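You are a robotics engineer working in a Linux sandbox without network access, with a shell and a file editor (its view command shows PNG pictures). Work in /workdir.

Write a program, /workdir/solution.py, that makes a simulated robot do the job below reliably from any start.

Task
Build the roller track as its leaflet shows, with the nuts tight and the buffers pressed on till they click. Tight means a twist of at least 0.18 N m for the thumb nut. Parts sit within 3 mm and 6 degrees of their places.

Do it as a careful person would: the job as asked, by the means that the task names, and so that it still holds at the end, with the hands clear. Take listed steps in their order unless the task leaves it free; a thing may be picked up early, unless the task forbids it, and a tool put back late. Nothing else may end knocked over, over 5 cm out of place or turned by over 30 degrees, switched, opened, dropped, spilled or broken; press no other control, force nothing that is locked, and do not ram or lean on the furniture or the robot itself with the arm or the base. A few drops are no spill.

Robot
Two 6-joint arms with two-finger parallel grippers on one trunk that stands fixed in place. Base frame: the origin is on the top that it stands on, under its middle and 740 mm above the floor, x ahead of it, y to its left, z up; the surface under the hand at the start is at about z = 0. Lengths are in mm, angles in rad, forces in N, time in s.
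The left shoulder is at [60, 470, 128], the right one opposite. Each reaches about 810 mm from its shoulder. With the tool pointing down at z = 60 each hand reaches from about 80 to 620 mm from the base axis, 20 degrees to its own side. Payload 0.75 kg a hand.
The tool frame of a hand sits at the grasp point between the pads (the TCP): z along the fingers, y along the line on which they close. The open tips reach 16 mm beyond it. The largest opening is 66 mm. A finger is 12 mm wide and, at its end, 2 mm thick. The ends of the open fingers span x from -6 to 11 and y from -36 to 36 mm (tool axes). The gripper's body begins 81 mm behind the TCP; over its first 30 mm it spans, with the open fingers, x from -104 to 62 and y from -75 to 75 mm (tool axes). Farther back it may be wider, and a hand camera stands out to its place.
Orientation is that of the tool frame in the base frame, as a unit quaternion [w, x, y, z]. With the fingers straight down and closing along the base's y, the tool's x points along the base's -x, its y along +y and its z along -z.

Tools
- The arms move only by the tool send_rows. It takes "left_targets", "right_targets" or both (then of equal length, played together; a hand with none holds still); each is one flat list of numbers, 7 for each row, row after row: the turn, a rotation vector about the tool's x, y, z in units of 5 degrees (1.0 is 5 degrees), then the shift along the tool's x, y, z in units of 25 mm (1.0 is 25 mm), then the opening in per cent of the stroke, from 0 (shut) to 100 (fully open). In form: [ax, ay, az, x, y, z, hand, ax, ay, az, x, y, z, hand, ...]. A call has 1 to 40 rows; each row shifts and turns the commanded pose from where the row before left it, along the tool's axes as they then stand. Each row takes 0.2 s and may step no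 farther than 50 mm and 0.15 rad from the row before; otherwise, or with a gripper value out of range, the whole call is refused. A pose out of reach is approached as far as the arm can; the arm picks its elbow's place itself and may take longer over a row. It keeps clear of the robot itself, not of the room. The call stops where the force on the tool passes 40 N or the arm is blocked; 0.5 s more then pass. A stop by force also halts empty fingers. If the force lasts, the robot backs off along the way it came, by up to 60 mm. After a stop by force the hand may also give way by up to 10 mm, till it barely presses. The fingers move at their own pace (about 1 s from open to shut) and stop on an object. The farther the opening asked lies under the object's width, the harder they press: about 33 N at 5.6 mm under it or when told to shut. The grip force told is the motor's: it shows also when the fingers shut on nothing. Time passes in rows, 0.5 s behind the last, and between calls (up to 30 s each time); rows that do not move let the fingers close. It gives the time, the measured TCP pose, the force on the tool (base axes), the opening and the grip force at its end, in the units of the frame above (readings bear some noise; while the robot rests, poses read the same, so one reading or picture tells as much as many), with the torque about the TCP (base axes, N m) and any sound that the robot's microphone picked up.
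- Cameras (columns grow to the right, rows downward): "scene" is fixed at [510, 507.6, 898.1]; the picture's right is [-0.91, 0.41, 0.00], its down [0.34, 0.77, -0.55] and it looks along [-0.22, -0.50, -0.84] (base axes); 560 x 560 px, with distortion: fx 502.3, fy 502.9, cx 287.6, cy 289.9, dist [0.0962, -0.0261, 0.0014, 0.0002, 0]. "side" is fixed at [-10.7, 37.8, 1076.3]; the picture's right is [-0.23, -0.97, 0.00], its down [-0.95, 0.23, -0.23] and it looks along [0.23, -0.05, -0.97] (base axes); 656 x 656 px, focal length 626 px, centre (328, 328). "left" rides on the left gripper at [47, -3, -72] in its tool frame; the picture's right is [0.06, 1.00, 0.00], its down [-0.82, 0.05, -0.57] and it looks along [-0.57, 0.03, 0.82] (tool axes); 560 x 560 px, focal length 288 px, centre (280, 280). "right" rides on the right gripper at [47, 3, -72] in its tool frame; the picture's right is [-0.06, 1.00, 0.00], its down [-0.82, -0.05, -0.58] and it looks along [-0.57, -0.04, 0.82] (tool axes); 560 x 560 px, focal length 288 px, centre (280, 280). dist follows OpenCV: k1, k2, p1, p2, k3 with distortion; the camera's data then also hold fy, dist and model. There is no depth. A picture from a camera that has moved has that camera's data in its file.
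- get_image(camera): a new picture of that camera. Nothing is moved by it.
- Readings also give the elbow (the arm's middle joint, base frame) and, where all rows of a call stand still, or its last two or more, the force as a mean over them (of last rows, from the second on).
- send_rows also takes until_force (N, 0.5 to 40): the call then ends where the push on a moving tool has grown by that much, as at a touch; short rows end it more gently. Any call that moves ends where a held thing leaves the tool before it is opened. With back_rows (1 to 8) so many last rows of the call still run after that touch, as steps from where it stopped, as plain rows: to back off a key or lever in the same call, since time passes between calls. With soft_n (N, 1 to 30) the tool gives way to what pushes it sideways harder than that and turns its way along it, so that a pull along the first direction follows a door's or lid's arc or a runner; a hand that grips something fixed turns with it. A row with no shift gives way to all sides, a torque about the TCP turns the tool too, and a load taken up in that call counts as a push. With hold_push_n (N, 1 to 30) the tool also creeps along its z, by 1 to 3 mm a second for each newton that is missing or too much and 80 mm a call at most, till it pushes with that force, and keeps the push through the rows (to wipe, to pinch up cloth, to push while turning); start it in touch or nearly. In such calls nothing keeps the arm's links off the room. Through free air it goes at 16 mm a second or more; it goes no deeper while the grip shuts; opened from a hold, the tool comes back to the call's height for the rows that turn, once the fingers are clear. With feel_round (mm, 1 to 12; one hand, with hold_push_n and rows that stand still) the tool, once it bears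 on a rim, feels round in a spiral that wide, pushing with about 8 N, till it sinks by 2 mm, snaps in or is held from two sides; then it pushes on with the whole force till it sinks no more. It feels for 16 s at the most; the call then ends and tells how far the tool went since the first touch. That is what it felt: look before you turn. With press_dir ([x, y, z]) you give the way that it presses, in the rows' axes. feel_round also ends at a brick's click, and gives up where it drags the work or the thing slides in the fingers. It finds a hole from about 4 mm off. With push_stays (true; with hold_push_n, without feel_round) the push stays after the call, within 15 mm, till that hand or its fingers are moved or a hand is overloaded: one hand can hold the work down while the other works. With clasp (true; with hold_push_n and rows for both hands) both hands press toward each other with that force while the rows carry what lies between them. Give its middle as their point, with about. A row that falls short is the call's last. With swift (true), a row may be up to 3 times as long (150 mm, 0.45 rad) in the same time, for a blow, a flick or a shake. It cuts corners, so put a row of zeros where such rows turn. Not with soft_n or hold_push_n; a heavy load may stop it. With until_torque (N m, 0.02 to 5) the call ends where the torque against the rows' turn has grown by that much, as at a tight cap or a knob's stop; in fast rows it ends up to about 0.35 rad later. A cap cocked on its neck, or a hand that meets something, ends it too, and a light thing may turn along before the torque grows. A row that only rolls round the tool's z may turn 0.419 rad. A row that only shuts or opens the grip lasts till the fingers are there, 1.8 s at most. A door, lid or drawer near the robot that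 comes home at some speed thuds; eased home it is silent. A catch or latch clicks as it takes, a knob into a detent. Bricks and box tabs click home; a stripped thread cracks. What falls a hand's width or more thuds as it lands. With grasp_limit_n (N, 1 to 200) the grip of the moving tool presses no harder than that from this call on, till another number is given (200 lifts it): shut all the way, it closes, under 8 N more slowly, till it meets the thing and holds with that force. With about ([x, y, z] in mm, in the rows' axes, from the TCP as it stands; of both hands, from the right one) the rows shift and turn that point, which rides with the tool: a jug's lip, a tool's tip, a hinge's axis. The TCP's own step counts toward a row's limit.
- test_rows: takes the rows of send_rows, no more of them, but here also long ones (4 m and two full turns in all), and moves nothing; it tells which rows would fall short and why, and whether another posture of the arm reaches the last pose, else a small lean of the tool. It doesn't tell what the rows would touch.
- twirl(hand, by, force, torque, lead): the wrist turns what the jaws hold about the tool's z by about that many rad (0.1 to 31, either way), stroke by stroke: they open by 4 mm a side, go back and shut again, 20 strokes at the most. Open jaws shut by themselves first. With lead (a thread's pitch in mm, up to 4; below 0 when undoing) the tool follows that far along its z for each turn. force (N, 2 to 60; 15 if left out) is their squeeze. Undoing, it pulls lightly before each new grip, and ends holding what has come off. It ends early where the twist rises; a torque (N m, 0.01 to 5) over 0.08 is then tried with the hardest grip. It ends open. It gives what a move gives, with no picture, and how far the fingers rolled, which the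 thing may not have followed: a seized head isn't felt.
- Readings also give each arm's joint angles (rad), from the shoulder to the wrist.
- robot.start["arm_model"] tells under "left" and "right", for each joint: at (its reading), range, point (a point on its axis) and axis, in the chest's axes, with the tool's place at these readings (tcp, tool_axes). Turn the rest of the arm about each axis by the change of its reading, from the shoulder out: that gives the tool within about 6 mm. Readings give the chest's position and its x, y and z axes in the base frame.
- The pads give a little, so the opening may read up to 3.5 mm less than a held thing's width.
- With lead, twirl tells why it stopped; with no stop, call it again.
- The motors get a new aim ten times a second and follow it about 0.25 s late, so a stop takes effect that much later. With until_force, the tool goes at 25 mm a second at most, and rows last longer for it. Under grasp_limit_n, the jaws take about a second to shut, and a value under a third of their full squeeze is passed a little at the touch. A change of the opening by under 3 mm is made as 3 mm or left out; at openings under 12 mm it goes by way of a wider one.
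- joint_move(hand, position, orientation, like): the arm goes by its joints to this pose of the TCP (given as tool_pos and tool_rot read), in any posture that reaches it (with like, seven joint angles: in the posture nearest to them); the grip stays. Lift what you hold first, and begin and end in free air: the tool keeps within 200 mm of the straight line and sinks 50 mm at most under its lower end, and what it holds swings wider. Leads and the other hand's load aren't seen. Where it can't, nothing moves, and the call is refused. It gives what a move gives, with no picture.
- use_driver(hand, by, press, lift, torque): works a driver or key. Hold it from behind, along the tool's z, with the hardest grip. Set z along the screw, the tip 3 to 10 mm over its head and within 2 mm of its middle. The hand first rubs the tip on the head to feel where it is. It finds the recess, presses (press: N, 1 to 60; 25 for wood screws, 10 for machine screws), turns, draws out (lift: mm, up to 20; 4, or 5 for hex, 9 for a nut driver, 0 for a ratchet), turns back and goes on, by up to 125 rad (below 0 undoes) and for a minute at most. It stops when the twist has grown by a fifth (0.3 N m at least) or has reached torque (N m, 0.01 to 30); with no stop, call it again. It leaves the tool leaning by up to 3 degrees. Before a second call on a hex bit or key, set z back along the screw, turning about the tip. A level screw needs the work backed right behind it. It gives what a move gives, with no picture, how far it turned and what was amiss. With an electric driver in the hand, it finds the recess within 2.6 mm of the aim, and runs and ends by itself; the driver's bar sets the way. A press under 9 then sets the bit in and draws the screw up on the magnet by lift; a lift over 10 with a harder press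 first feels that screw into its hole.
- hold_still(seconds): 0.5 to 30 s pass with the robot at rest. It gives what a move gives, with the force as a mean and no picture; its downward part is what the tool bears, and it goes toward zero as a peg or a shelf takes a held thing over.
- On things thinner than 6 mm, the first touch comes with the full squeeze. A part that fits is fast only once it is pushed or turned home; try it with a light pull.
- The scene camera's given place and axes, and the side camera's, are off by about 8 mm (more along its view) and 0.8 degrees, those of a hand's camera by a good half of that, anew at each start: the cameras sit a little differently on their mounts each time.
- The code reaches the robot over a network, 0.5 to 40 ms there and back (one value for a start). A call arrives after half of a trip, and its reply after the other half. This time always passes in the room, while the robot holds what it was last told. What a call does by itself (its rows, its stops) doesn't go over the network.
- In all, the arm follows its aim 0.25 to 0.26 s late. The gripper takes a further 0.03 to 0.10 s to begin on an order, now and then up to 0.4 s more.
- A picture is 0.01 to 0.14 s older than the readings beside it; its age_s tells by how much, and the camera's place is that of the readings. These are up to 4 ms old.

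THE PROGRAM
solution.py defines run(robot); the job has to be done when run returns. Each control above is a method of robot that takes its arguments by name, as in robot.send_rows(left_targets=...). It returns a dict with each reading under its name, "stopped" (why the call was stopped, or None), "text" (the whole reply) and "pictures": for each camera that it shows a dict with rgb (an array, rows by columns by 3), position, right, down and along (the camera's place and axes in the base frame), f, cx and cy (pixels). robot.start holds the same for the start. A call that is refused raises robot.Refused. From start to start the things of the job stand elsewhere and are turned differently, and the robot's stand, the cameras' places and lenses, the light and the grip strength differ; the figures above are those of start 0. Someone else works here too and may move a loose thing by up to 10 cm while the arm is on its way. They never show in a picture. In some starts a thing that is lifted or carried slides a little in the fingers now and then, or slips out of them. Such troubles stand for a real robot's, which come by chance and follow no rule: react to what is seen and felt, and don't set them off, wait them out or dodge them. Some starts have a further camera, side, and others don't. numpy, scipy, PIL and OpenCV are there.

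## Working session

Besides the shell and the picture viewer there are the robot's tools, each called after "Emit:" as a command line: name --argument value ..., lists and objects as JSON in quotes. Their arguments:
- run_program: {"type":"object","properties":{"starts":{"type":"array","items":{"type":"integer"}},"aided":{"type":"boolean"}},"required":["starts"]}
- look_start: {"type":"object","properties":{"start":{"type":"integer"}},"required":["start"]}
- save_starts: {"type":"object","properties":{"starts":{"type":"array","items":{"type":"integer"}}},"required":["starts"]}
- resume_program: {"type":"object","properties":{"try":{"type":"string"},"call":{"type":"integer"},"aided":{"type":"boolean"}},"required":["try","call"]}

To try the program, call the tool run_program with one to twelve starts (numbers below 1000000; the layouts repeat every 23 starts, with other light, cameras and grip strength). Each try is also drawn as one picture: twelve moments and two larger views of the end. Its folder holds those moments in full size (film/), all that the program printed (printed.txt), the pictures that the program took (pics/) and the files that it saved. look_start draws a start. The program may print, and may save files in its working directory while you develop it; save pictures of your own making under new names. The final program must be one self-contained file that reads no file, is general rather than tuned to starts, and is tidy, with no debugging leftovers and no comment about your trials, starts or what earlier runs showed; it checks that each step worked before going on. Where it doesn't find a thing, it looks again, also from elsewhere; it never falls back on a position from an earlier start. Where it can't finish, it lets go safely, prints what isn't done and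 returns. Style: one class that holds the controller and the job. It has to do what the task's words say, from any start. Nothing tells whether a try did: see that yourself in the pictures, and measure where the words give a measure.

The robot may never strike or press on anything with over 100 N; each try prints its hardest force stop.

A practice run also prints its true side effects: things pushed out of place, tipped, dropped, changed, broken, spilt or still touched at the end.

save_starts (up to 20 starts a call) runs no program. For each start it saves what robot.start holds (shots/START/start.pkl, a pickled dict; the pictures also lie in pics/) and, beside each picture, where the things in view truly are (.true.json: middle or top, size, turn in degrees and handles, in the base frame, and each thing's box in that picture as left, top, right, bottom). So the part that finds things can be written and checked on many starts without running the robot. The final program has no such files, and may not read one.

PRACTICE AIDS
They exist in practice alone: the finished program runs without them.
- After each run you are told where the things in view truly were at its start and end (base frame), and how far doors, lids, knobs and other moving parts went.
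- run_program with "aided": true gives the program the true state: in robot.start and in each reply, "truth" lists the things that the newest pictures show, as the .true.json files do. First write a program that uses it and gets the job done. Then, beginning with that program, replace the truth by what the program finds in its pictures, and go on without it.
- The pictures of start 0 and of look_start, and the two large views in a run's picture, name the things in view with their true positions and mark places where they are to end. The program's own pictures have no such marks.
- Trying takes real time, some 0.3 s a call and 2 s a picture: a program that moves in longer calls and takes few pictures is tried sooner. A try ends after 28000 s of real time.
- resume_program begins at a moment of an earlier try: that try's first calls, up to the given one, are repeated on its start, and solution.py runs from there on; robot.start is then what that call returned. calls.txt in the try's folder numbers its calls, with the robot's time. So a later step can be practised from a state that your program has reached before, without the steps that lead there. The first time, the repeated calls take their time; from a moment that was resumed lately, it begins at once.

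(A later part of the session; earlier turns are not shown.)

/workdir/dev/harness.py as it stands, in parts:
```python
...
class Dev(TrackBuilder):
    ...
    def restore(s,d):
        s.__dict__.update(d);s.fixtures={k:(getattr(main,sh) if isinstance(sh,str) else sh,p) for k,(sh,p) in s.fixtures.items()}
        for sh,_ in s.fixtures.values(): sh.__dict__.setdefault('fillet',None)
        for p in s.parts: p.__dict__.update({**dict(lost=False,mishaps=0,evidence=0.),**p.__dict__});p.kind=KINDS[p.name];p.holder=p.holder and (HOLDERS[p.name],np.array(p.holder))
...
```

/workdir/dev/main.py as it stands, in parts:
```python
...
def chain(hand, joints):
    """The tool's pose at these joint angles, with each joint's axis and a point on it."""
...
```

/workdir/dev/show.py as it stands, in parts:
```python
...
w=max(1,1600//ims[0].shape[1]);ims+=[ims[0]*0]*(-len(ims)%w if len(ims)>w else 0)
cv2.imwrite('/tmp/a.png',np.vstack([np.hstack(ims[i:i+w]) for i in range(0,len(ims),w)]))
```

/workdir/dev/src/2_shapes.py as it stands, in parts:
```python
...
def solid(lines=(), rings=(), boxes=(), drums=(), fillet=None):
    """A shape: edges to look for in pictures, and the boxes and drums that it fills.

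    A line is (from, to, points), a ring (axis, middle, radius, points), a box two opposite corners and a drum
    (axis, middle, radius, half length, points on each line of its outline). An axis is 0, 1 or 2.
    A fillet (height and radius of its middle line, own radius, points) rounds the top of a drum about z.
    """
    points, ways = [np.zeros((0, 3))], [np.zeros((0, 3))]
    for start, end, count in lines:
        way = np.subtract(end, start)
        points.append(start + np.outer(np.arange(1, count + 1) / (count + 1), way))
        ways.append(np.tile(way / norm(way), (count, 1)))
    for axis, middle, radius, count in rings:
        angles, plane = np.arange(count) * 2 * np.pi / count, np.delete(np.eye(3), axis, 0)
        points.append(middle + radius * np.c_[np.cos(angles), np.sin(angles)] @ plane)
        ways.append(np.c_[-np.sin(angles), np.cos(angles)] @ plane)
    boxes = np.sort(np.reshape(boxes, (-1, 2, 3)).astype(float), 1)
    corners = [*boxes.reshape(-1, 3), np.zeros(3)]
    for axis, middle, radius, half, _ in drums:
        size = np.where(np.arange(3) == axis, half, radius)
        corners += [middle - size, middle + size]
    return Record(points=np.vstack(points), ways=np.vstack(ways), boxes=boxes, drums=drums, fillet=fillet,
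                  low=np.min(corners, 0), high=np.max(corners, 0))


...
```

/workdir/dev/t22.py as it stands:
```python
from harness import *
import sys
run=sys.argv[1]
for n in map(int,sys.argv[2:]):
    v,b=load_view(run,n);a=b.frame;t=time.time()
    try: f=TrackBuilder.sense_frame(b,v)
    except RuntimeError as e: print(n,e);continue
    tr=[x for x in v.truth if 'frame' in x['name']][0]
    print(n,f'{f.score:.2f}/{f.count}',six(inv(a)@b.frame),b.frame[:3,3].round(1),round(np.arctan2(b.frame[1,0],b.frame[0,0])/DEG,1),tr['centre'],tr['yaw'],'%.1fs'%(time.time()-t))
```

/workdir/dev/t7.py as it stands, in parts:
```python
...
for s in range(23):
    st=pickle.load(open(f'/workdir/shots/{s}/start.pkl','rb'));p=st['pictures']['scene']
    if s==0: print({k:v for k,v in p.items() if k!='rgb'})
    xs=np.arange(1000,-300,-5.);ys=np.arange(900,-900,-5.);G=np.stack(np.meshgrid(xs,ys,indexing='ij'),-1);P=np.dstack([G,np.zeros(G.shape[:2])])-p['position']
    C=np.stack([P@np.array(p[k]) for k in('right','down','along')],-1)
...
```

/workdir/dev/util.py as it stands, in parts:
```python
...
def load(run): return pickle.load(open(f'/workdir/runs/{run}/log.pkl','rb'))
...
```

```bash
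cd /workdir/runs; for s in 26 28 35; do echo "=== $s"; grep -n "STOPPED\|mishap\|leant\|FINISH" 021_start$s/log.txt | cut -c1-420 | head -14; done
```

```text
=== 26
145:  !! mishap [332] RuntimeError: the fingers missed the buffer ['mount:1635', 'advance:1613', 'pick:1405', 'grasp:1392']
167:  [362] send_rows {} STOPPED stopped in row 30 (right hand): the arm was blocked (upper arm on something outside); the commanded pose is now the measured one ['the right upper arm leant on something, up to 39 N', 'hardest press of base, trunk or arm so far: 39 N']
168:  !! mishap [362] RuntimeError: the right arm was stopped: stopped in row 30 (right hand): the arm was blocked (upper arm on something outside); the commanded pose is now the measured one ['mount:1635', 'advance:1610', 'find_hole:1217', 'glance:1155', 'travel:942', 'send:832']
169:  [363] send_rows {} STOPPED stopped in row 5 (right hand): the arm was blocked (upper arm on something outside); the commanded pose is now the measured one ['the right upper arm leant on something, up to 48 N', 'hardest press of base, trunk or arm so far: 48 N']
170:  [364] send_rows {}   ['the right upper arm leant on something, up to 33 N', 'hardest press of base, trunk or arm so far: 48 N']
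172:  !! mishap [365] RuntimeError: the buffer isn't where it was ['mount:1635', 'advance:1610', 'find_hole:1217', 'sense_part:1352']
173:  [366] send_rows {} STOPPED stopped in row 3 (right hand): the arm was blocked (upper arm on something outside); the commanded pose is now the measured one ['the right upper arm leant on something, up to 55 N', 'hardest press of base, trunk or arm so far: 54 N']
174:  [367] send_rows {}   ['the right upper arm leant on something, up to 28 N', 'hardest press of base, trunk or arm so far: 54 N']
179:  [369] send_rows {} STOPPED stopped in row 8 (right hand): the arm was blocked (upper arm on something outside); the commanded pose is now the measured one ['the right upper arm leant on something, up to 104 N', 'hardest press of base, trunk or arm so far: 103 N']
180:  !! mishap [369] RuntimeError: the right arm was stopped: stopped in row 8 (right hand): the arm was blocked (upper arm on something outside); the commanded pose is now the measured one ['mount:1635', 'advance:1610', 'find_hole:1217', 'glance:1155', 'travel:942', 'send:832']
181:  [370] send_rows {} STOPPED stopped in row 4 (right hand): the arm was blocked (upper arm on something outside); the commanded pose is now the measured one ['the right upper arm leant on something, up to 47 N', 'hardest press of base, trunk or arm so far: 103 N']
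182:  !! mishap [370] RuntimeError: the right arm was stopped: stopped in row 4 (right hand): the arm was blocked (upper arm on something outside); the commanded pose is now the measured one ['mount:1635', 'advance:1610', 'find_hole:1217', 'glance:1155', 'travel:942', 'send:832']
183:  [371] send_rows {} STOPPED stopped in row 4 (right hand): the arm was blocked (upper arm on something outside); the commanded pose is now the measured one ['the right upper arm leant on something, up to 44 N', 'hardest press of base, trunk or arm so far: 103 N']
184:  !! mishap [371] RuntimeError: the right arm was stopped: stopped in row 4 (right hand): the arm was blocked (upper arm on something outside); the commanded pose is now the measured one ['mount:1635', 'advance:1610', 'find_hole:1217', 'glance:1155', 'travel:942', 'send:832']
=== 28
127:  [274] send_rows {} STOPPED stopped in row 11 (right hand): the arm was blocked (upper arm on something outside); the commanded pose is now the measured one ['the right upper arm leant on something, up to 74 N', 'hardest press of base, trunk or arm so far: 73 N']
128:  !! mishap [274] RuntimeError: the right arm was stopped: stopped in row 11 (right hand): the arm was blocked (upper arm on something outside); the commanded pose is now the measured one ['mount:1635', 'advance:1610', 'find_hole:1217', 'glance:1155', 'travel:942', 'send:832']
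129:  [275] send_rows {} STOPPED stopped in row 4 (right hand): the arm was blocked (upper arm on something outside); the commanded pose is now the measured one ['the right upper arm leant on something, up to 47 N', 'hardest press of base, trunk or arm so far: 73 N']
130:  !! mishap [275] RuntimeError: the right arm was stopped: stopped in row 4 (right hand): the arm was blocked (upper arm on something outside); the commanded pose is now the measured one ['mount:1635', 'advance:1610', 'find_hole:1217', 'glance:1155', 'travel:942', 'send:832']
131:  [276] send_rows {} STOPPED stopped in row 5 (right hand): the arm was blocked (upper arm on something outside); the commanded pose is now the measured one ['the right upper arm leant on something, up to 42 N', 'hardest press of base, trunk or arm so far: 73 N']
132:  [277] send_rows {}   ['the right upper arm leant on something, up to 6 N', 'hardest press of base, trunk or arm so far: 73 N']
185:  [318] send_rows {} STOPPED stopped in row 17 (right hand): the arm was blocked (upper arm on something outside); the commanded pose is now the measured one ['the right upper arm leant on something, up to 33 N', 'hardest press of base, trunk or arm so far: 73 N']
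186:  !! mishap [318] RuntimeError: the right arm was stopped: stopped in row 17 (right hand): the arm was blocked (upper arm on something outside); the commanded pose is now the measured one ['mount:1635', 'advance:1610', 'find_hole:1217', 'glance:1155', 'travel:942', 'send:832']
187:  [319] send_rows {}   ['the right upper arm leant on something, up to 28 N', 'hardest press of base, trunk or arm so far: 73 N']
188:  [320] send_rows {} STOPPED stopped in row 2 (right hand): the arm was blocked (upper arm on something outside); the commanded pose is now the measured one ['the right upper arm leant on something, up to 42 N', 'hardest press of base, trunk or arm so far: 73 N']
189:  !! mishap [320] RuntimeError: the right arm was stopped: stopped in row 2 (right hand): the arm was blocked (upper arm on something outside); the commanded pose is now the measured one ['mount:1635', 'advance:1610', 'find_hole:1217', 'glance:1155', 'travel:941', 'ease:859', 'send:832']
190:  [321] send_rows {} STOPPED stopped in row 9 (right hand): the arm was blocked (upper arm on something outside); the commanded pose is now the measured one ['the right upper arm leant on something, up to 40 N', 'hardest press of base, trunk or arm so far: 73 N']
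191:  !! mishap [321] RuntimeError: the right arm was stopped: stopped in row 9 (right hand): the arm was blocked (upper arm on something outside); the commanded pose is now the measured one ['mount:1635', 'advance:1610', 'find_hole:1217', 'glance:1155', 'travel:942', 'send:832']
192:  [322] send_rows {} STOPPED stopped in row 4 (right hand): the arm was blocked (upper arm on something outside); the commanded pose is now the measured one ['the right upper arm leant on something, up to 48 N', 'hardest press of base, trunk or arm so far: 73 N']
=== 35
125:  [266] send_rows {}   ['the right upper arm leant on something, up to 31 N']
129:  [268] send_rows {}   ['the right upper arm leant on something, up to 47 N', 'hardest press of base, trunk or arm so far: 47 N']
168:  !! mishap [295] RuntimeError: the buffer isn't where it was ['mount:1635', 'advance:1610', 'find_hole:1217', 'sense_part:1352']
171:  [298] send_rows {} STOPPED stopped in row 10 (right hand): the arm was blocked; the commanded pose is now the measured one ['the right upper arm leant on something, up to 29 N', 'hardest press of base, trunk or arm so far: 47 N']
172:  !! mishap [298] RuntimeError: the right arm was stopped: stopped in row 10 (right hand): the arm was blocked; the commanded pose is now the measured one ['mount:1635', 'advance:1602', 'search:1197', 'glance:1155', 'travel:942', 'send:832']
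173:  [299] send_rows {} STOPPED stopped in row 4 (right hand): the arm was blocked (upper arm on something outside); the commanded pose is now the measured one ['the right upper arm leant on something, up to 43 N', 'hardest press of base, trunk or arm so far: 47 N']
174:  !! mishap [299] RuntimeError: the right arm was stopped: stopped in row 4 (right hand): the arm was blocked (upper arm on something outside); the commanded pose is now the measured one ['mount:1635', 'advance:1602', 'search:1197', 'glance:1155', 'travel:942', 'send:832']
175:  [300] send_rows {} STOPPED stopped in row 4 (right hand): the arm was blocked (upper arm on something outside); the commanded pose is now the measured one ['the right upper arm leant on something, up to 31 N', 'hardest press of base, trunk or arm so far: 47 N']
176:  !! mishap [300] RuntimeError: the right arm was stopped: stopped in row 4 (right hand): the arm was blocked (upper arm on something outside); the commanded pose is now the measured one ['mount:1635', 'advance:1602', 'search:1197', 'glance:1155', 'travel:942', 'send:832']
177:  [301] send_rows {} STOPPED stopped in row 4 (right hand): the arm was blocked (upper arm on something outside); the commanded pose is now the measured one ['the right upper arm leant on something, up to 36 N', 'hardest press of base, trunk or arm so far: 47 N']
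178:  !! mishap [301] RuntimeError: the right arm was stopped: stopped in row 4 (right hand): the arm was blocked (upper arm on something outside); the commanded pose is now the measured one ['mount:1635', 'advance:1602', 'search:1197', 'glance:1155', 'travel:942', 'send:832']
179:  [302] send_rows {} STOPPED stopped in row 4 (right hand): the arm was blocked (upper arm on something outside); the commanded pose is now the measured one ['the right upper arm leant on something, up to 39 N', 'hardest press of base, trunk or arm so far: 47 N']
180:  !! mishap [302] RuntimeError: the right arm was stopped: stopped in row 4 (right hand): the arm was blocked (upper arm on something outside); the commanded pose is now the measured one ['mount:1635', 'advance:1602', 'search:1197', 'glance:1155', 'travel:942', 'send:832']
181:  [303] send_rows {}   ['the right upper arm leant on something, up to 38 N', 'hardest press of base, trunk or arm so far: 47 N']
```

```bash
cd /workdir/runs; ls 021_start26 | head -20; sed -n 360,372p 021_start26/calls.txt | cut -c1-300; ls 021_start26/v | sort -n | tail -8; ls 021_start26/ck | sort -n | tail -4;  ls 021_start28/v | sort -n | tail -8;  ls 021_start35/v | sort -n | tail -12
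```

```text
calls.txt
ck
film
film.png
log.txt
pics
printed.txt
solution.py
v
360 573.3 s get_image
361 575.1 s send_rows
362 581.6 s send_rows
363 583.3 s send_rows
364 585.6 s send_rows
365 585.6 s get_image
366 586.7 s send_rows
367 589.3 s send_rows
368 589.3 s get_image
369 592.5 s send_rows
370 594.5 s send_rows
371 596.2 s send_rows
372 598.2 s send_rows
337.pkl
345.pkl
347.pkl
351.pkl
353.pkl
360.pkl
365.pkl
368.pkl
295.pkl
322.pkl
333.pkl
383.pkl
378.pkl
381.pkl
389.pkl
392.pkl
406.pkl
409.pkl
417.pkl
419.pkl
263.pkl
267.pkl
269.pkl
272.pkl
278.pkl
280.pkl
283.pkl
285.pkl
292.pkl
295.pkl
304.pkl
306.pkl
```

```bash
cd /workdir/dev; export OMP_NUM_THREADS=1; cat > t30.py <<'E'
import os;os.chdir('/tmp')
from harness import *
for run in sys.argv[1:]:
    d=f'/workdir/runs/{run}'
    ns=sorted(int(f[:-4]) for f in os.listdir(d+'/v'))
    worst=[]
    for n in ns:
        s=pickle.load(open(f'{d}/v/{n}.pkl','rb'))['state'];r=s['reading']
        worst.append((r['right_elbow'][1],n,r['right_elbow'],r['right_joint angles']))
    b=Dev.__new__(Dev);b.restore(s)
    print(run,'walls',b.fixtures['walls'][0].boxes[0,1,1],b.fixtures['walls'][0].boxes[1,0,0])
    for w in sorted(worst)[:5]: print('  ',w[1:],chain('right',np.delete(w[3],2))[2][2].round())
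    for f in sorted(os.listdir(d+'/ck'),key=lambda f:int(f[:-4]))[-2:]:
        r=pickle.load(open(f'{d}/ck/{f}','rb'))['reading'];print('  ck',f,r['right_elbow'],r['right_joint angles'])
E
PYTHONPATH=/workdir/dev python3 t30.py 021_start26 021_start28 021_start35 021_start23 021_start34 021_start37 021_start39 021_start42 021_start44 021_start45
```

```text
Traceback (most recent call last):
  File "/workdir/dev/t30.py", line 2, in <module>
    from harness import *
  File "/workdir/dev/harness.py", line 3, in <module>
    import numpy as np, cv2
ModuleNotFoundError: No module named 'cv2'
```

```bash
cd /workdir/dev; which -a python python3; python -c "import cv2;print(cv2.__version__)"; echo $PYTHONPATH; head -3 t22.py
```

```text
/bin/python
/bin/python3
4.12.0
from harness import *
import sys
run=sys.argv[1]
```

```bash
cd /workdir/dev; export OMP_NUM_THREADS=1; sed -i '1d' t30.py; python t30.py 021_start26 021_start28 021_start35 021_start23 021_start34 021_start37 021_start39 021_start42 021_start44 021_start45
```

```text
021_start26 walls -638.0 748.0
   (365, [5.8, -564.8, 414.0], [1.056, -0.562, 0.0, 2.477, -0.192, 1.274, 1.213]) [   6. -565.  414.]
   (98, [56.1, -497.0, 433.0], [1.415, -0.284, 0.0, 1.958, -0.298, 1.7, -0.85]) [  56. -497.  433.]
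   (122, [50.0, -495.1, 433.1], [1.19, -0.284, 0.0, 1.967, 0.201, 1.695, 1.009]) [  50. -495.  433.]
   (74, [56.0, -484.1, 434.1], [1.309, -0.243, 0.0, 1.92, -0.051, 1.819, 0.087]) [  56. -484.  434.]
   (110, [18.9, -484.0, 431.1], [0.319, -0.337, 0.0, 2.009, -0.312, 1.703, -0.826]) [  19. -483.  431.]
  ck 333.pkl [128.0, -283.9, 360.9] [1.222, 0.51, 0.0, 1.555, 0.178, 1.658, -2.197]
  ck 383.pkl [103.1, -462.9, 431.1] [0.155, -0.054, 0.0, 1.553, -0.003, 1.656, 0.005]
021_start28 walls -640.0 738.0
   (335, [25.9, -577.9, 412.0], [1.269, -0.576, 0.0, 2.452, -0.122, 1.213, 0.977]) [  26. -578.  412.]
   (333, [-30.0, -573.0, 402.1], [0.852, -0.658, 0.0, 2.525, -0.016, 1.201, -0.01]) [ -30. -573.  402.]
   (278, [12.2, -503.8, 427.9], [0.616, -0.389, 0.0, 2.32, -0.115, 1.117, 0.789]) [  12. -504.  428.]
   (75, [55.1, -485.9, 432.9], [1.288, -0.25, 0.0, 1.909, -0.014, 1.789, -0.093]) [  55. -486.  433.]
   (87, [31.1, -475.0, 432.1], [0.173, -0.291, 0.0, 1.963, -0.017, 1.778, -0.093]) [  31. -475.  432.]
  ck 413.pkl [61.9, -454.9, 434.0] [1.454, -0.147, 0.0, 2.34, -0.003, 0.902, -0.253]
  ck 425.pkl [102.2, -463.8, 430.9] [0.15, -0.058, 0.0, 1.567, 0.01, 1.646, -0.002]
021_start35 walls -636.0 742.0
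   (267, [15.0, -574.0, 412.0], [1.168, -0.576, 0.0, 2.449, -0.113, 1.264, 1.321]) [  16. -574.  412.]
   (304, [12.2, -573.9, 412.1], [1.134, -0.579, 0.0, 2.19, 0.017, 1.88, -0.101]) [  12. -574.  412.]
   (306, [-51.1, -506.1, 410.8], [0.316, -0.59, 0.0, 2.459, 0.187, 1.316, -1.607]) [ -52. -507.  410.]
   (295, [-56.9, -501.0, 408.9], [0.258, -0.602, 0.0, 2.473, 0.208, 1.297, -1.632]) [ -57. -501.  409.]
   (74, [55.0, -486.1, 433.0], [1.248, -0.25, 0.0, 1.911, 0.037, 1.822, -0.031]) [  55. -486.  433.]
  ck 267.pkl [15.0, -574.0, 412.0] [1.168, -0.576, 0.0, 2.449, -0.113, 1.264, 1.321]
  ck 315.pkl [102.9, -464.1, 430.9] [0.143, -0.054, 0.0, 1.567, 0.01, 1.651, -0.01]
021_start23 walls -640.0 742.0
   (74, [56.0, -483.0, 433.9], [1.276, -0.239, 0.0, 1.913, 0.038, 1.794, -0.03]) [  56. -483.  434.]
   (86, [31.1, -474.0, 432.9], [0.154, -0.29, 0.0, 1.963, 0.04, 1.792, -0.038]) [  32. -474.  432.]
   (42, [107.9, -464.0, 430.0], [0.134, -0.037, 0.0, 1.559, 0.024, 1.642, -0.023]) [ 108. -464.  430.]
   (45, [107.9, -464.0, 430.0], [0.134, -0.037, 0.0, 1.559, 0.024, 1.642, -0.023]) [ 108. -464.  430.]
   (48, [107.9, -464.0, 430.0], [0.134, -0.037, 0.0, 1.559, 0.024, 1.642, -0.023]) [ 108. -464.  430.]
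  ck 502.pkl [130.0, -429.1, 423.1] [0.522, 0.073, 0.0, 2.239, 0.742, 0.976, 0.578]
  ck 516.pkl [106.8, -463.0, 429.9] [0.145, -0.04, 0.0, 1.562, 0.01, 1.644, -0.009]
021_start34 walls -642.0 732.0
   (299, [99.1, -479.9, 430.8], [-0.243, -0.063, 0.0, 2.014, 0.08, 1.068, -0.768]) [  99. -480.  431.]
   (74, [57.9, -476.9, 433.9], [1.316, -0.22, 0.0, 1.897, -0.033, 1.752, -0.012]) [  58. -477.  434.]
   (86, [33.1, -475.1, 433.0], [0.195, -0.288, 0.0, 1.953, -0.033, 1.752, -0.014]) [  32. -475.  433.]
   (437, [105.3, -464.1, 430.0], [0.133, -0.047, 0.0, 1.56, 0.019, 1.648, -0.014]) [ 105. -464.  430.]
   (439, [105.3, -464.1, 430.0], [0.133, -0.047, 0.0, 1.56, 0.019, 1.648, -0.014]) [ 105. -464.  430.]
  ck 494.pkl [108.0, -464.1, 430.0] [0.133, -0.038, 0.0, 1.548, 0.01, 1.662, -0.019]
  ck 508.pkl [108.0, -464.1, 430.1] [0.134, -0.037, 0.0, 1.56, 0.021, 1.646, -0.01]
021_start37 walls -640.0 736.0
   (592, [33.1, -513.0, 430.1], [1.012, -0.363, 0.0, 2.47, -0.003, 1.215, -0.07]) [  33. -513.  430.]
   (594, [46.0, -492.9, 433.0], [1.023, -0.286, 0.0, 2.56, 0.002, 1.07, -0.044]) [  46. -494.  433.]
   (77, [55.9, -483.0, 433.9], [1.278, -0.239, 0.0, 1.901, 0.005, 1.775, -0.026]) [  56. -483.  434.]
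   (89, [34.1, -474.0, 432.9], [0.169, -0.283, 0.0, 1.948, 0.0, 1.785, -0.017]) [  34. -474.  433.]
   (845, [50.9, -472.1, 434.1], [0.202, -0.227, 0.0, 2.344, 0.01, 1.037, 0.963]) [  51. -472.  434.]
  ck 955.pkl [109.1, -464.0, 430.0] [0.124, -0.035, 0.0, 1.557, 0.026, 1.646, -0.024]
  ck 979.pkl [108.8, -463.1, 429.8] [0.147, -0.033, 0.0, 1.541, 0.009, 1.649, -0.016]
021_start39 walls -688.0 742.0
   (306, [3.0, -582.9, 406.1], [1.103, -0.623, 0.0, 2.477, -0.169, 1.223, 1.037]) [   3. -583.  406.]
   (275, [65.0, -549.8, 422.9], [1.632, -0.459, 0.0, 2.384, -0.037, 1.115, -0.127]) [  65. -549.  423.]
   (277, [88.2, -509.1, 430.1], [2.199, -0.354, 0.0, 2.754, -1.314, 0.674, 2.0]) [  88. -509.  430.]
   (333, [38.3, -507.0, 430.9], [1.025, -0.337, 0.0, 2.618, 0.813, 0.717, -1.176]) [  38. -507.  431.]
   (968, [117.1, -484.1, 427.8], [-0.246, -0.003, 0.0, 2.243, -0.042, 0.916, -1.592]) [ 117. -484.  428.]
  ck 1066.pkl [34.1, -474.9, 433.0] [0.195, -0.284, 0.0, 1.958, -0.035, 1.799, -0.005]
  ck 1090.pkl [110.1, -463.1, 429.8] [0.143, -0.03, 0.0, 1.555, 0.01, 1.642, -0.009]
021_start42 walls -636.0 744.0
   (272, [-70.0, -546.1, 393.8], [0.527, -0.71, 0.0, 2.524, 0.033, 1.232, -0.44]) [ -70. -546.  394.]
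   (276, [35.0, -505.8, 431.1], [0.967, -0.34, 0.0, 2.283, -0.108, 1.356, 2.646]) [  35. -506.  431.]
   (723, [56.1, -492.1, 432.8], [1.408, -0.269, 0.0, 2.381, -0.03, 1.066, 0.372]) [  56. -492.  433.]
   (74, [56.9, -479.1, 434.1], [1.29, -0.229, 0.0, 1.908, -0.019, 1.806, 0.03]) [  57. -480.  434.]
   (86, [32.1, -475.0, 433.0], [0.182, -0.29, 0.0, 1.96, -0.023, 1.817, 0.037]) [  32. -475.  432.]
  ck 946.pkl [29.9, -475.0, 432.0] [0.178, -0.295, 0.0, 1.969, -0.017, 1.808, 0.042]
  ck 970.pkl [105.9, -463.0, 430.1] [0.143, -0.042, 0.0, 1.555, 0.014, 1.644, 0.0]
021_start44 walls -636.0 742.0
   (310, [-19.0, -569.0, 406.1], [0.894, -0.623, 0.0, 2.494, -0.126, 1.185, 0.372]) [ -19. -569.  406.]
   (312, [-70.9, -537.9, 396.0], [0.48, -0.7, 0.0, 2.508, 0.012, 1.211, -0.59]) [ -71. -538.  396.]
   (99, [56.1, -496.9, 433.0], [1.436, -0.284, 0.0, 1.962, -0.332, 1.669, -0.881]) [  56. -497.  433.]
   (111, [17.9, -484.0, 430.8], [0.325, -0.34, 0.0, 2.005, -0.337, 1.688, -0.874]) [  18. -484.  431.]
   (316, [40.9, -482.1, 433.1], [0.543, -0.269, 0.0, 2.409, -0.094, 1.281, 0.024]) [  41. -482.  433.]
  ck 1220.pkl [29.2, -476.1, 432.1] [0.201, -0.298, 0.0, 1.97, -0.075, 1.794, 0.052]
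  ck 1245.pkl [105.9, -463.8, 430.0] [0.136, -0.042, 0.0, 1.552, 0.016, 1.644, -0.012]
021_start45 walls -640.0 740.0
   (892, [51.1, -491.9, 433.0], [1.197, -0.274, 0.0, 1.944, 0.225, 1.698, 0.853]) [  51. -492.  433.]
   (74, [56.1, -483.0, 434.0], [1.278, -0.239, 0.0, 1.908, 0.003, 1.794, 0.056]) [  56. -483.  434.]
   (866, [57.0, -480.9, 433.9], [1.281, -0.236, 0.0, 1.906, 0.007, 1.787, 0.061]) [  56. -482.  434.]
   (86, [33.0, -474.9, 432.9], [0.168, -0.286, 0.0, 1.95, 0.003, 1.805, 0.065]) [  33. -475.  433.]
   (878, [34.0, -474.9, 432.9], [0.175, -0.281, 0.0, 1.957, 0.003, 1.792, 0.068]) [  34. -475.  433.]
  ck 823.pkl [79.0, -252.1, 340.9] [1.485, 0.602, 0.0, 1.185, 0.007, 1.279, 0.077]
  ck 915.pkl [105.0, -463.0, 431.1] [0.145, -0.049, 0.0, 1.559, 0.002, 1.644, -0.005]
```

```bash
cd /workdir/dev; export OMP_NUM_THREADS=1; ls ../shots | tr '\n' ' '; cat > t31.py <<'E'
import pickle,numpy as np,cv2,os
ims=[]
for s in range(23):
    d=pickle.load(open(f'/workdir/shots/{s}/start.pkl','rb'));p=d['pictures']['scene']
    X,Y=np.meshgrid(np.arange(-200,900,4.),np.arange(-850,-450,4.))
    P=np.dstack([X,Y,0*X])-p['position'];R=np.array([p['right'],p['down'],p['along']])
    K=np.array([[p['f'],0,p['cx']],[0,p.get('fy',p['f']),p['cy']],[0,0,1]])
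    px=cv2.projectPoints((P.reshape(-1,3)@R.T),np.zeros(3),np.zeros(3),K,np.array(p.get('dist',[0]*5),float))[0].reshape(*X.shape,2).astype(np.float32)
    im=cv2.remap(p['rgb'],px,None,cv2.INTER_LINEAR)[:,:,::-1].copy()
    for y in(-580,-640,-700): r=int((y+850)/4);im[r,::6]=(0,0,255)
    cv2.putText(im,str(s),(2,14),0,.5,(0,255,255),1);ims.append(im)
ims.append(ims[0]*0)
cv2.imwrite('/tmp/a.png',cv2.resize(np.vstack([np.hstack(ims[i:i+4]) for i in range(0,24,4)]),None,fx=1.3,fy=1.3))
E
python t31.py
```

```text
0 1 10 11 12 13 14 15 16 17 18 19 2 20 21 22 3 4 5 6 7 8 9 
```

View /tmp/a.png

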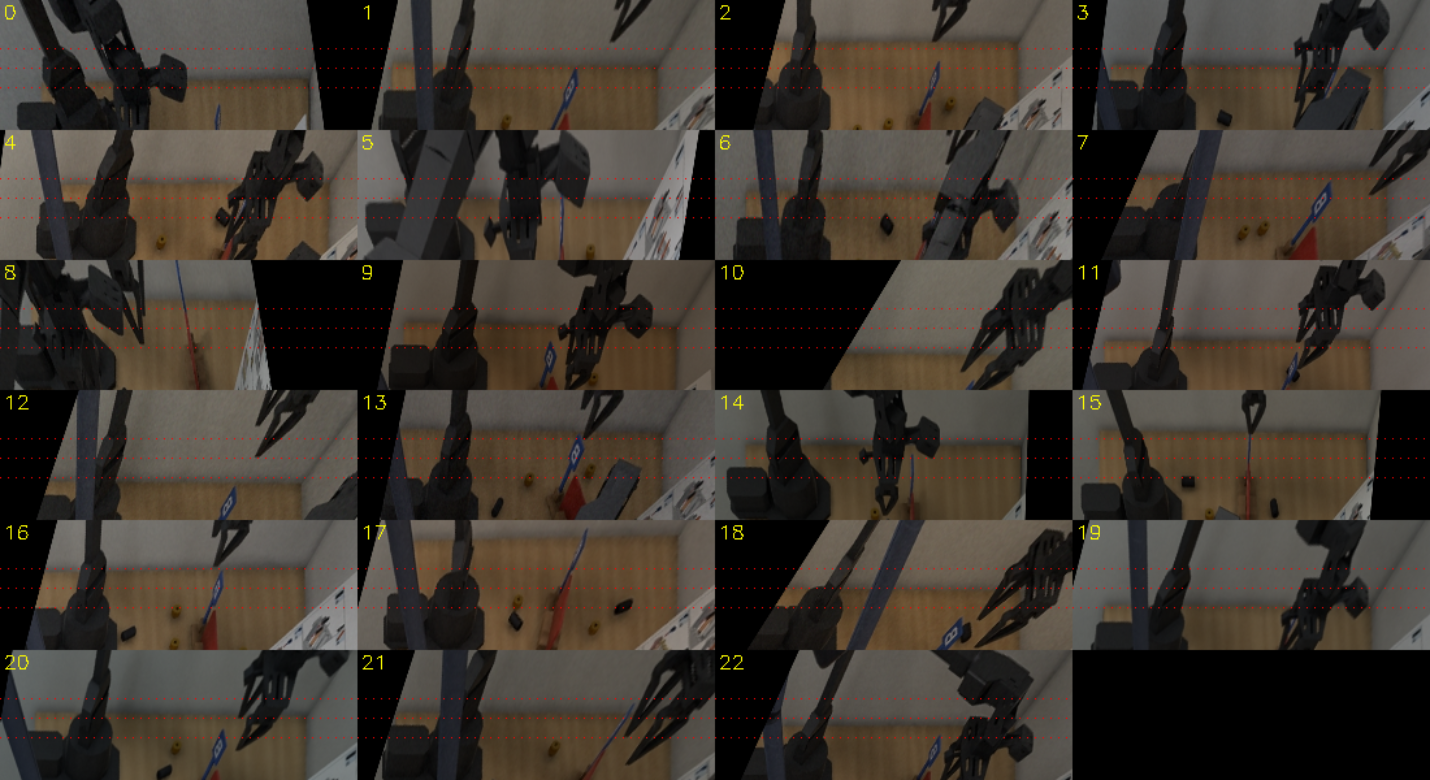

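Emit:
save_starts --starts '[23,26,28,34,35,37,39,42,44,45]'

```text
shots/23: start.pkl, pics/000_scene.true.json, pics/000_right.true.json, pics/000_left.true.json, pics/000_side.true.json
shots/26: start.pkl, pics/000_scene.true.json, pics/000_right.true.json, pics/000_left.true.json, pics/000_side.true.json
shots/28: start.pkl, pics/000_scene.true.json, pics/000_right.true.json, pics/000_left.true.json, pics/000_side.true.json
shots/34: start.pkl, pics/000_scene.true.json, pics/000_right.true.json, pics/000_left.true.json, pics/000_side.true.json
shots/35: start.pkl, pics/000_scene.true.json, pics/000_right.true.json, pics/000_left.true.json, pics/000_side.true.json
shots/37: start.pkl, pics/000_scene.true.json, pics/000_right.true.json, pics/000_left.true.json, pics/000_side.true.json
shots/39: start.pkl, pics/000_scene.true.json, pics/000_right.true.json, pics/000_left.true.json, pics/000_side.true.json
shots/42: start.pkl, pics/000_scene.true.json, pics/000_right.true.json, pics/000_left.true.json, pics/000_side.true.json
shots/44: start.pkl, pics/000_scene.true.json, pics/000_right.true.json, pics/000_left.true.json, pics/000_side.true.json
shots/45: start.pkl, pics/000_scene.true.json, pics/000_right.true.json, pics/000_left.true.json, pics/000_side.true.json
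```

```bash
cd /workdir/dev; export OMP_NUM_THREADS=1; sed -i 's/for s in range(23):/for s in [0,23,3,26,5,28,11,34,12,35,14,37,16,39,19,42,21,44,22,45,10,1,2]:/' t31.py; python t31.py
```

```text
(no output)
```

View /tmp/a.png

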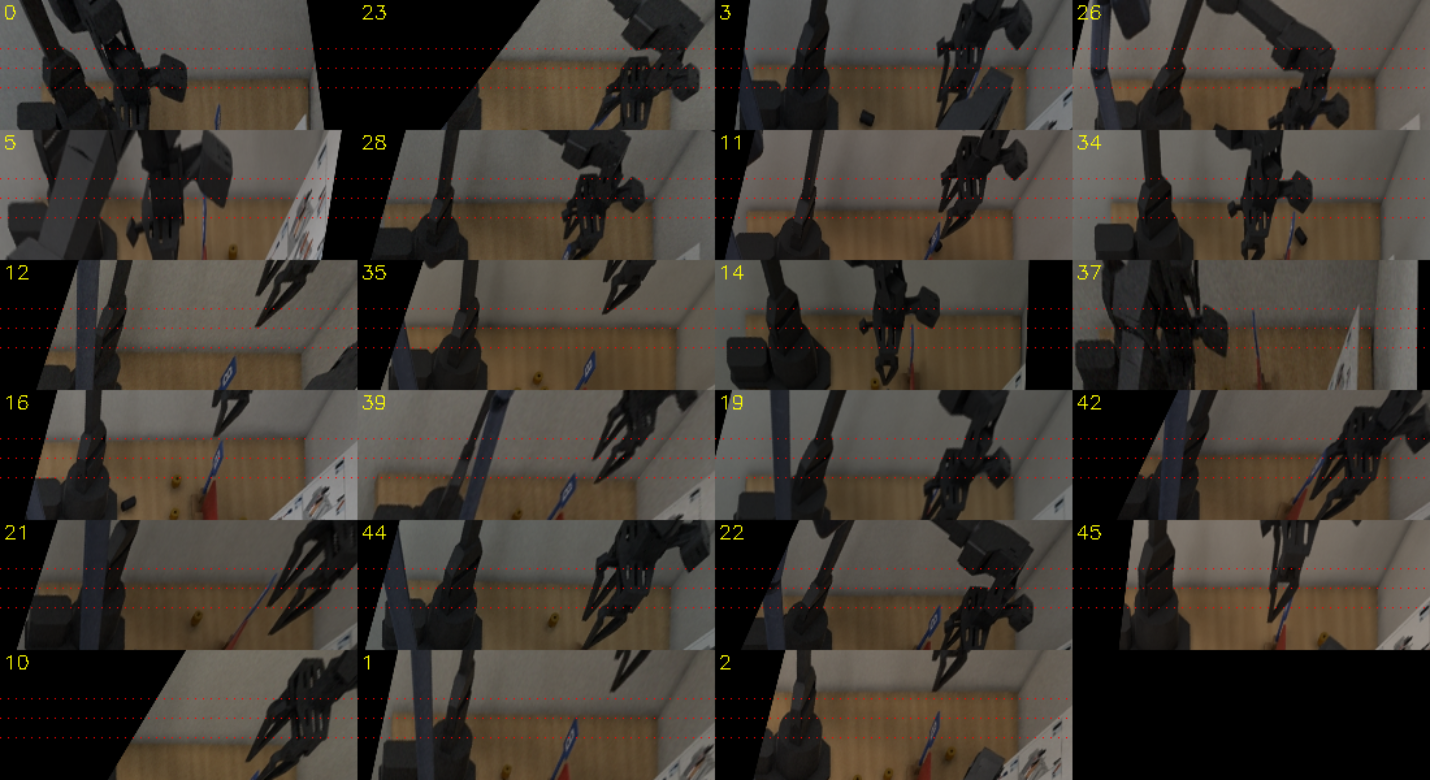

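```bash
cd /workdir/runs; for s in 23 34; do echo "=== $s"; grep -n "mishap\|STOPPED\|left the\|FINISH\|plan " 021_start$s/log.txt | cut -c1-230 | head -60; done
```

```text
=== 23
2:  plan steel roller at [234. 295.  22.] left cost 1.4 tilt 0 direct
21:  plan steel roller at [277. 306.  22.] left cost 1.2 tilt 0 direct
40:  plan steel roller at [320. 316.  22.] left cost 0.9 tilt 0 direct
59:  plan steel roller at [405. 337.  22.] left cost 1.1 tilt 0 direct
80:  plan brake roller at [192. 285.  22.] left cost 5.2 tilt 0 via [294.  31.  43.]
85:  [219] send_rows {} STOPPED stopped in row 7 (left hand): the held thing left the tool; the commanded pose is now the measured one []
86:  !! mishap [219] RuntimeError: the left arm was stopped: stopped in row 7 (left hand): the held thing left the tool; the commanded pose is now the measured one ['mount:1635', 'advance:1616', 'set_in:1456', 'travel:942', 'send:
91:  plan brake roller at [190. 289.  27.] left cost 5.1 tilt 0 via [294.  31.  43.]
96:  [230] send_rows {} STOPPED stopped in row 5 (left hand): the held thing left the tool; the commanded pose is now the measured one []
97:  !! mishap [230] RuntimeError: the left arm was stopped: stopped in row 5 (left hand): the held thing left the tool; the commanded pose is now the measured one ['mount:1635', 'advance:1613', 'pick:1406', 'move:884', 'send:832'
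102:  plan brake roller at [190. 289.  26.] left cost 5.2 tilt 0 via [294.  31.  43.]
107:  [244] send_rows {} STOPPED stopped in row 11 (left hand): the held thing left the tool; the commanded pose is now the measured one []
108:  !! mishap [244] RuntimeError: the left arm was stopped: stopped in row 11 (left hand): the held thing left the tool; the commanded pose is now the measured one ['mount:1635', 'advance:1616', 'set_in:1456', 'travel:942', 'sen
113:  plan brake roller at [250. 179.  14.] left cost 8.7 tilt 24 via [294.  31.  43.]
133:  !! mishap [277] RuntimeError: no way to bring the brake roller to its place ['mount:1635', 'advance:1611', 'plan:1326']
135:  !! mishap [278] RuntimeError: no way to bring the brake roller to its place ['mount:1635', 'advance:1611', 'plan:1326']
137:  plan brake roller at [292.  31.  44.] right cost 1.2 tilt 0 direct
158:  plan brake roller at [363. 326.  22.] left cost 1.3 tilt 12 direct
177:  plan buffer at [139.  21.  11.] right cost 7.8 tilt 60 direct
198:  plan buffer at [  52. -159.   11.] right cost 7.9 tilt 60 direct
203:  !! mishap [368] RuntimeError: the fingers missed the buffer ['mount:1635', 'advance:1613', 'pick:1405', 'grasp:1392']
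205:  plan buffer at [  52. -159.   12.] left cost 7.6 tilt 38 direct
210:  !! mishap [379] RuntimeError: the fingers missed the buffer ['mount:1635', 'advance:1613', 'pick:1405', 'grasp:1392']
212:  plan buffer at [  52. -157.   12.] left cost 8.3 tilt 52 direct
217:  !! mishap [391] RuntimeError: the fingers missed the buffer ['mount:1635', 'advance:1613', 'pick:1405', 'grasp:1392']
219:  plan buffer at [  52. -160.   12.] right cost 8.2 tilt 52 direct
224:  !! mishap [401] RuntimeError: the fingers missed the buffer ['mount:1635', 'advance:1613', 'pick:1405', 'grasp:1392']
226:  plan buffer at [  51. -159.   12.] right cost 9.0 tilt 90 via [150. -90.  11.]
237:  plan buffer at [150. -90.  12.] right cost 4.9 tilt 60 direct
242:  !! mishap [431] RuntimeError: the buffer slipped out ['mount:1635', 'advance:1616', 'set_in:1464', 'sense_held:1440', 'check_hold:1373']
248:  plan buffer at [ 252. -199.   12.] right cost 4.5 tilt 52 direct
253:  !! mishap [446] RuntimeError: the fingers missed the buffer ['mount:1635', 'advance:1613', 'pick:1405', 'grasp:1392']
255:  plan buffer at [ 253. -200.   11.] right cost 4.8 tilt 60 direct
260:  !! mishap [455] RuntimeError: the fingers missed the buffer ['mount:1635', 'advance:1613', 'pick:1405', 'grasp:1392']
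262:  plan buffer at [ 251. -199.   11.] right cost 5.9 tilt 45 direct
267:  !! mishap [466] RuntimeError: the fingers missed the buffer ['mount:1635', 'advance:1613', 'pick:1405', 'grasp:1392']
269:  plan buffer at [ 253. -200.   11.] right cost 6.2 tilt 60 direct
274:  !! mishap [474] RuntimeError: the fingers missed the buffer ['mount:1635', 'advance:1613', 'pick:1405', 'grasp:1392']
276:  plan buffer at [ 251. -199.   11.] right cost 6.4 tilt 60 direct
281:  !! mishap [483] RuntimeError: the fingers missed the buffer ['mount:1635', 'advance:1613', 'pick:1405', 'grasp:1392']
283:  plan buffer at [ 252. -200.   12.] right cost 7.0 tilt 52 direct
288:  !! mishap [492] RuntimeError: the fingers missed the buffer ['mount:1635', 'advance:1613', 'pick:1405', 'grasp:1392']
290:  plan buffer at [ 252. -200.   12.] right cost 7.1 tilt 60 direct
295:  !! mishap [501] RuntimeError: the fingers missed the buffer ['mount:1635', 'advance:1613', 'pick:1405', 'grasp:1392']
297:  plan buffer at [ 251. -198.   11.] right cost 7.3 tilt 45 direct
302:  !! mishap [513] RuntimeError: the fingers missed the buffer ['mount:1635', 'advance:1613', 'pick:1405', 'grasp:1392']
303:FINISH  ['rail', 'rail', 'stop plate', 'flag', 'buffer', 'thumb nut', 'thumb nut', 'thumb nut', 'thumb nut']
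=== 34
2:  plan steel roller at [259. 257.  22.] left cost 2.2 tilt 0 direct
21:  plan steel roller at [300. 270.  21.] left cost 1.6 tilt 0 direct
40:  plan steel roller at [342. 284.  22.] left cost 1.0 tilt 0 direct
59:  plan steel roller at [431. 313.  22.] left cost 0.8 tilt 0 direct
78:  plan brake roller at [216. 244.  22.] left cost 1.6 tilt 0 direct
97:  plan brake roller at [384. 298.  22.] left cost 0.9 tilt 0 direct
119:  plan buffer at [ 511. -275.   12.] right cost 9.2 tilt 90 via [360. -90.  11.]
125:  [278] send_rows {} STOPPED stopped in row 4 (right hand): the held thing left the tool; the commanded pose is now the measured one []
126:  !! mishap [278] RuntimeError: the right arm was stopped: stopped in row 4 (right hand): the held thing left the tool; the commanded pose is now the measured one ['mount:1635', 'advance:1616', 'set_in:1459', 'settle:892', 'mo
135:  plan buffer at [363. -97.  11.] left cost 4.8 tilt 52 direct
140:  !! mishap [294] RuntimeError: the fingers missed the buffer ['mount:1635', 'advance:1613', 'pick:1405', 'grasp:1392']
145:  plan buffer at [ 483. -525.   13.] right cost 4.7 tilt 52 direct
166:  plan buffer at [362. -96.  11.] right cost 5.6 tilt 52 direct
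171:  !! mishap [347] RuntimeError: the fingers missed the buffer ['mount:1635', 'advance:1613', 'pick:1405', 'grasp:1392']
173:  plan buffer at [363. -97.  13.] left cost 6.1 tilt 52 direct
178:  !! mishap [357] RuntimeError: the fingers missed the buffer ['mount:1635', 'advance:1613', 'pick:1405', 'grasp:1392']
180:  plan buffer at [363. -96.  11.] right cost 7.1 tilt 52 direct
185:  !! mishap [368] RuntimeError: the fingers missed the buffer ['mount:1635', 'advance:1613', 'pick:1405', 'grasp:1392']
187:  plan buffer at [364. -97.  12.] left cost 6.9 tilt 52 direct
192:  !! mishap [377] RuntimeError: the fingers missed the buffer ['mount:1635', 'advance:1613', 'pick:1405', 'grasp:1392']
194:  plan buffer at [364. -96.  11.] left cost 6.5 tilt 52 direct
199:  !! mishap [395] RuntimeError: the fingers missed the buffer ['mount:1635', 'advance:1613', 'pick:1405', 'grasp:1392']
201:  plan buffer at [362. -98.  12.] left cost 7.0 tilt 52 direct
206:  !! mishap [408] RuntimeError: the fingers missed the buffer ['mount:1635', 'advance:1613', 'pick:1405', 'grasp:1392']
208:  plan buffer at [362. -98.  12.] left cost 7.3 tilt 52 direct
213:  !! mishap [419] RuntimeError: the fingers missed the buffer ['mount:1635', 'advance:1613', 'pick:1405', 'grasp:1392']
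215:  plan buffer at [363. -99.  12.] right cost 6.9 tilt 45 direct
220:  !! mishap [432] RuntimeError: the fingers missed the buffer ['mount:1635', 'advance:1613', 'pick:1405', 'grasp:1392']
222:  plan buffer at [362. -98.  11.] left cost 7.7 tilt 52 direct
227:  !! mishap [445] RuntimeError: the fingers missed the buffer ['mount:1635', 'advance:1613', 'pick:1405', 'grasp:1392']
229:  plan buffer at [362. -98.  11.] right cost 8.1 tilt 45 direct
234:  !! mishap [458] RuntimeError: the fingers missed the buffer ['mount:1635', 'advance:1613', 'pick:1405', 'grasp:1392']
236:  plan buffer at [362. -98.  11.] right cost 8.2 tilt 52 direct
241:  !! mishap [471] RuntimeError: the fingers missed the buffer ['mount:1635', 'advance:1613', 'pick:1405', 'grasp:1392']
243:  plan buffer at [ 363. -100.   12.] left cost 8.3 tilt 52 direct
248:  !! mishap [481] RuntimeError: the fingers missed the buffer ['mount:1635', 'advance:1613', 'pick:1405', 'grasp:1392']
250:  plan buffer at [362. -99.  11.] left cost 8.8 tilt 52 direct
255:  !! mishap [493] RuntimeError: the fingers missed the buffer ['mount:1635', 'advance:1613', 'pick:1405', 'grasp:1392']
257:  plan buffer at [362. -99.  11.] right cost 8.7 tilt 45 direct
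262:  !! mishap [505] RuntimeError: the fingers missed the buffer ['mount:1635', 'advance:1613', 'pick:1405', 'grasp:1392']
263:FINISH  ['rail', 'rail', 'stop plate', 'flag', 'buffer', 'thumb nut', 'thumb nut', 'thumb nut', 'thumb nut']
```

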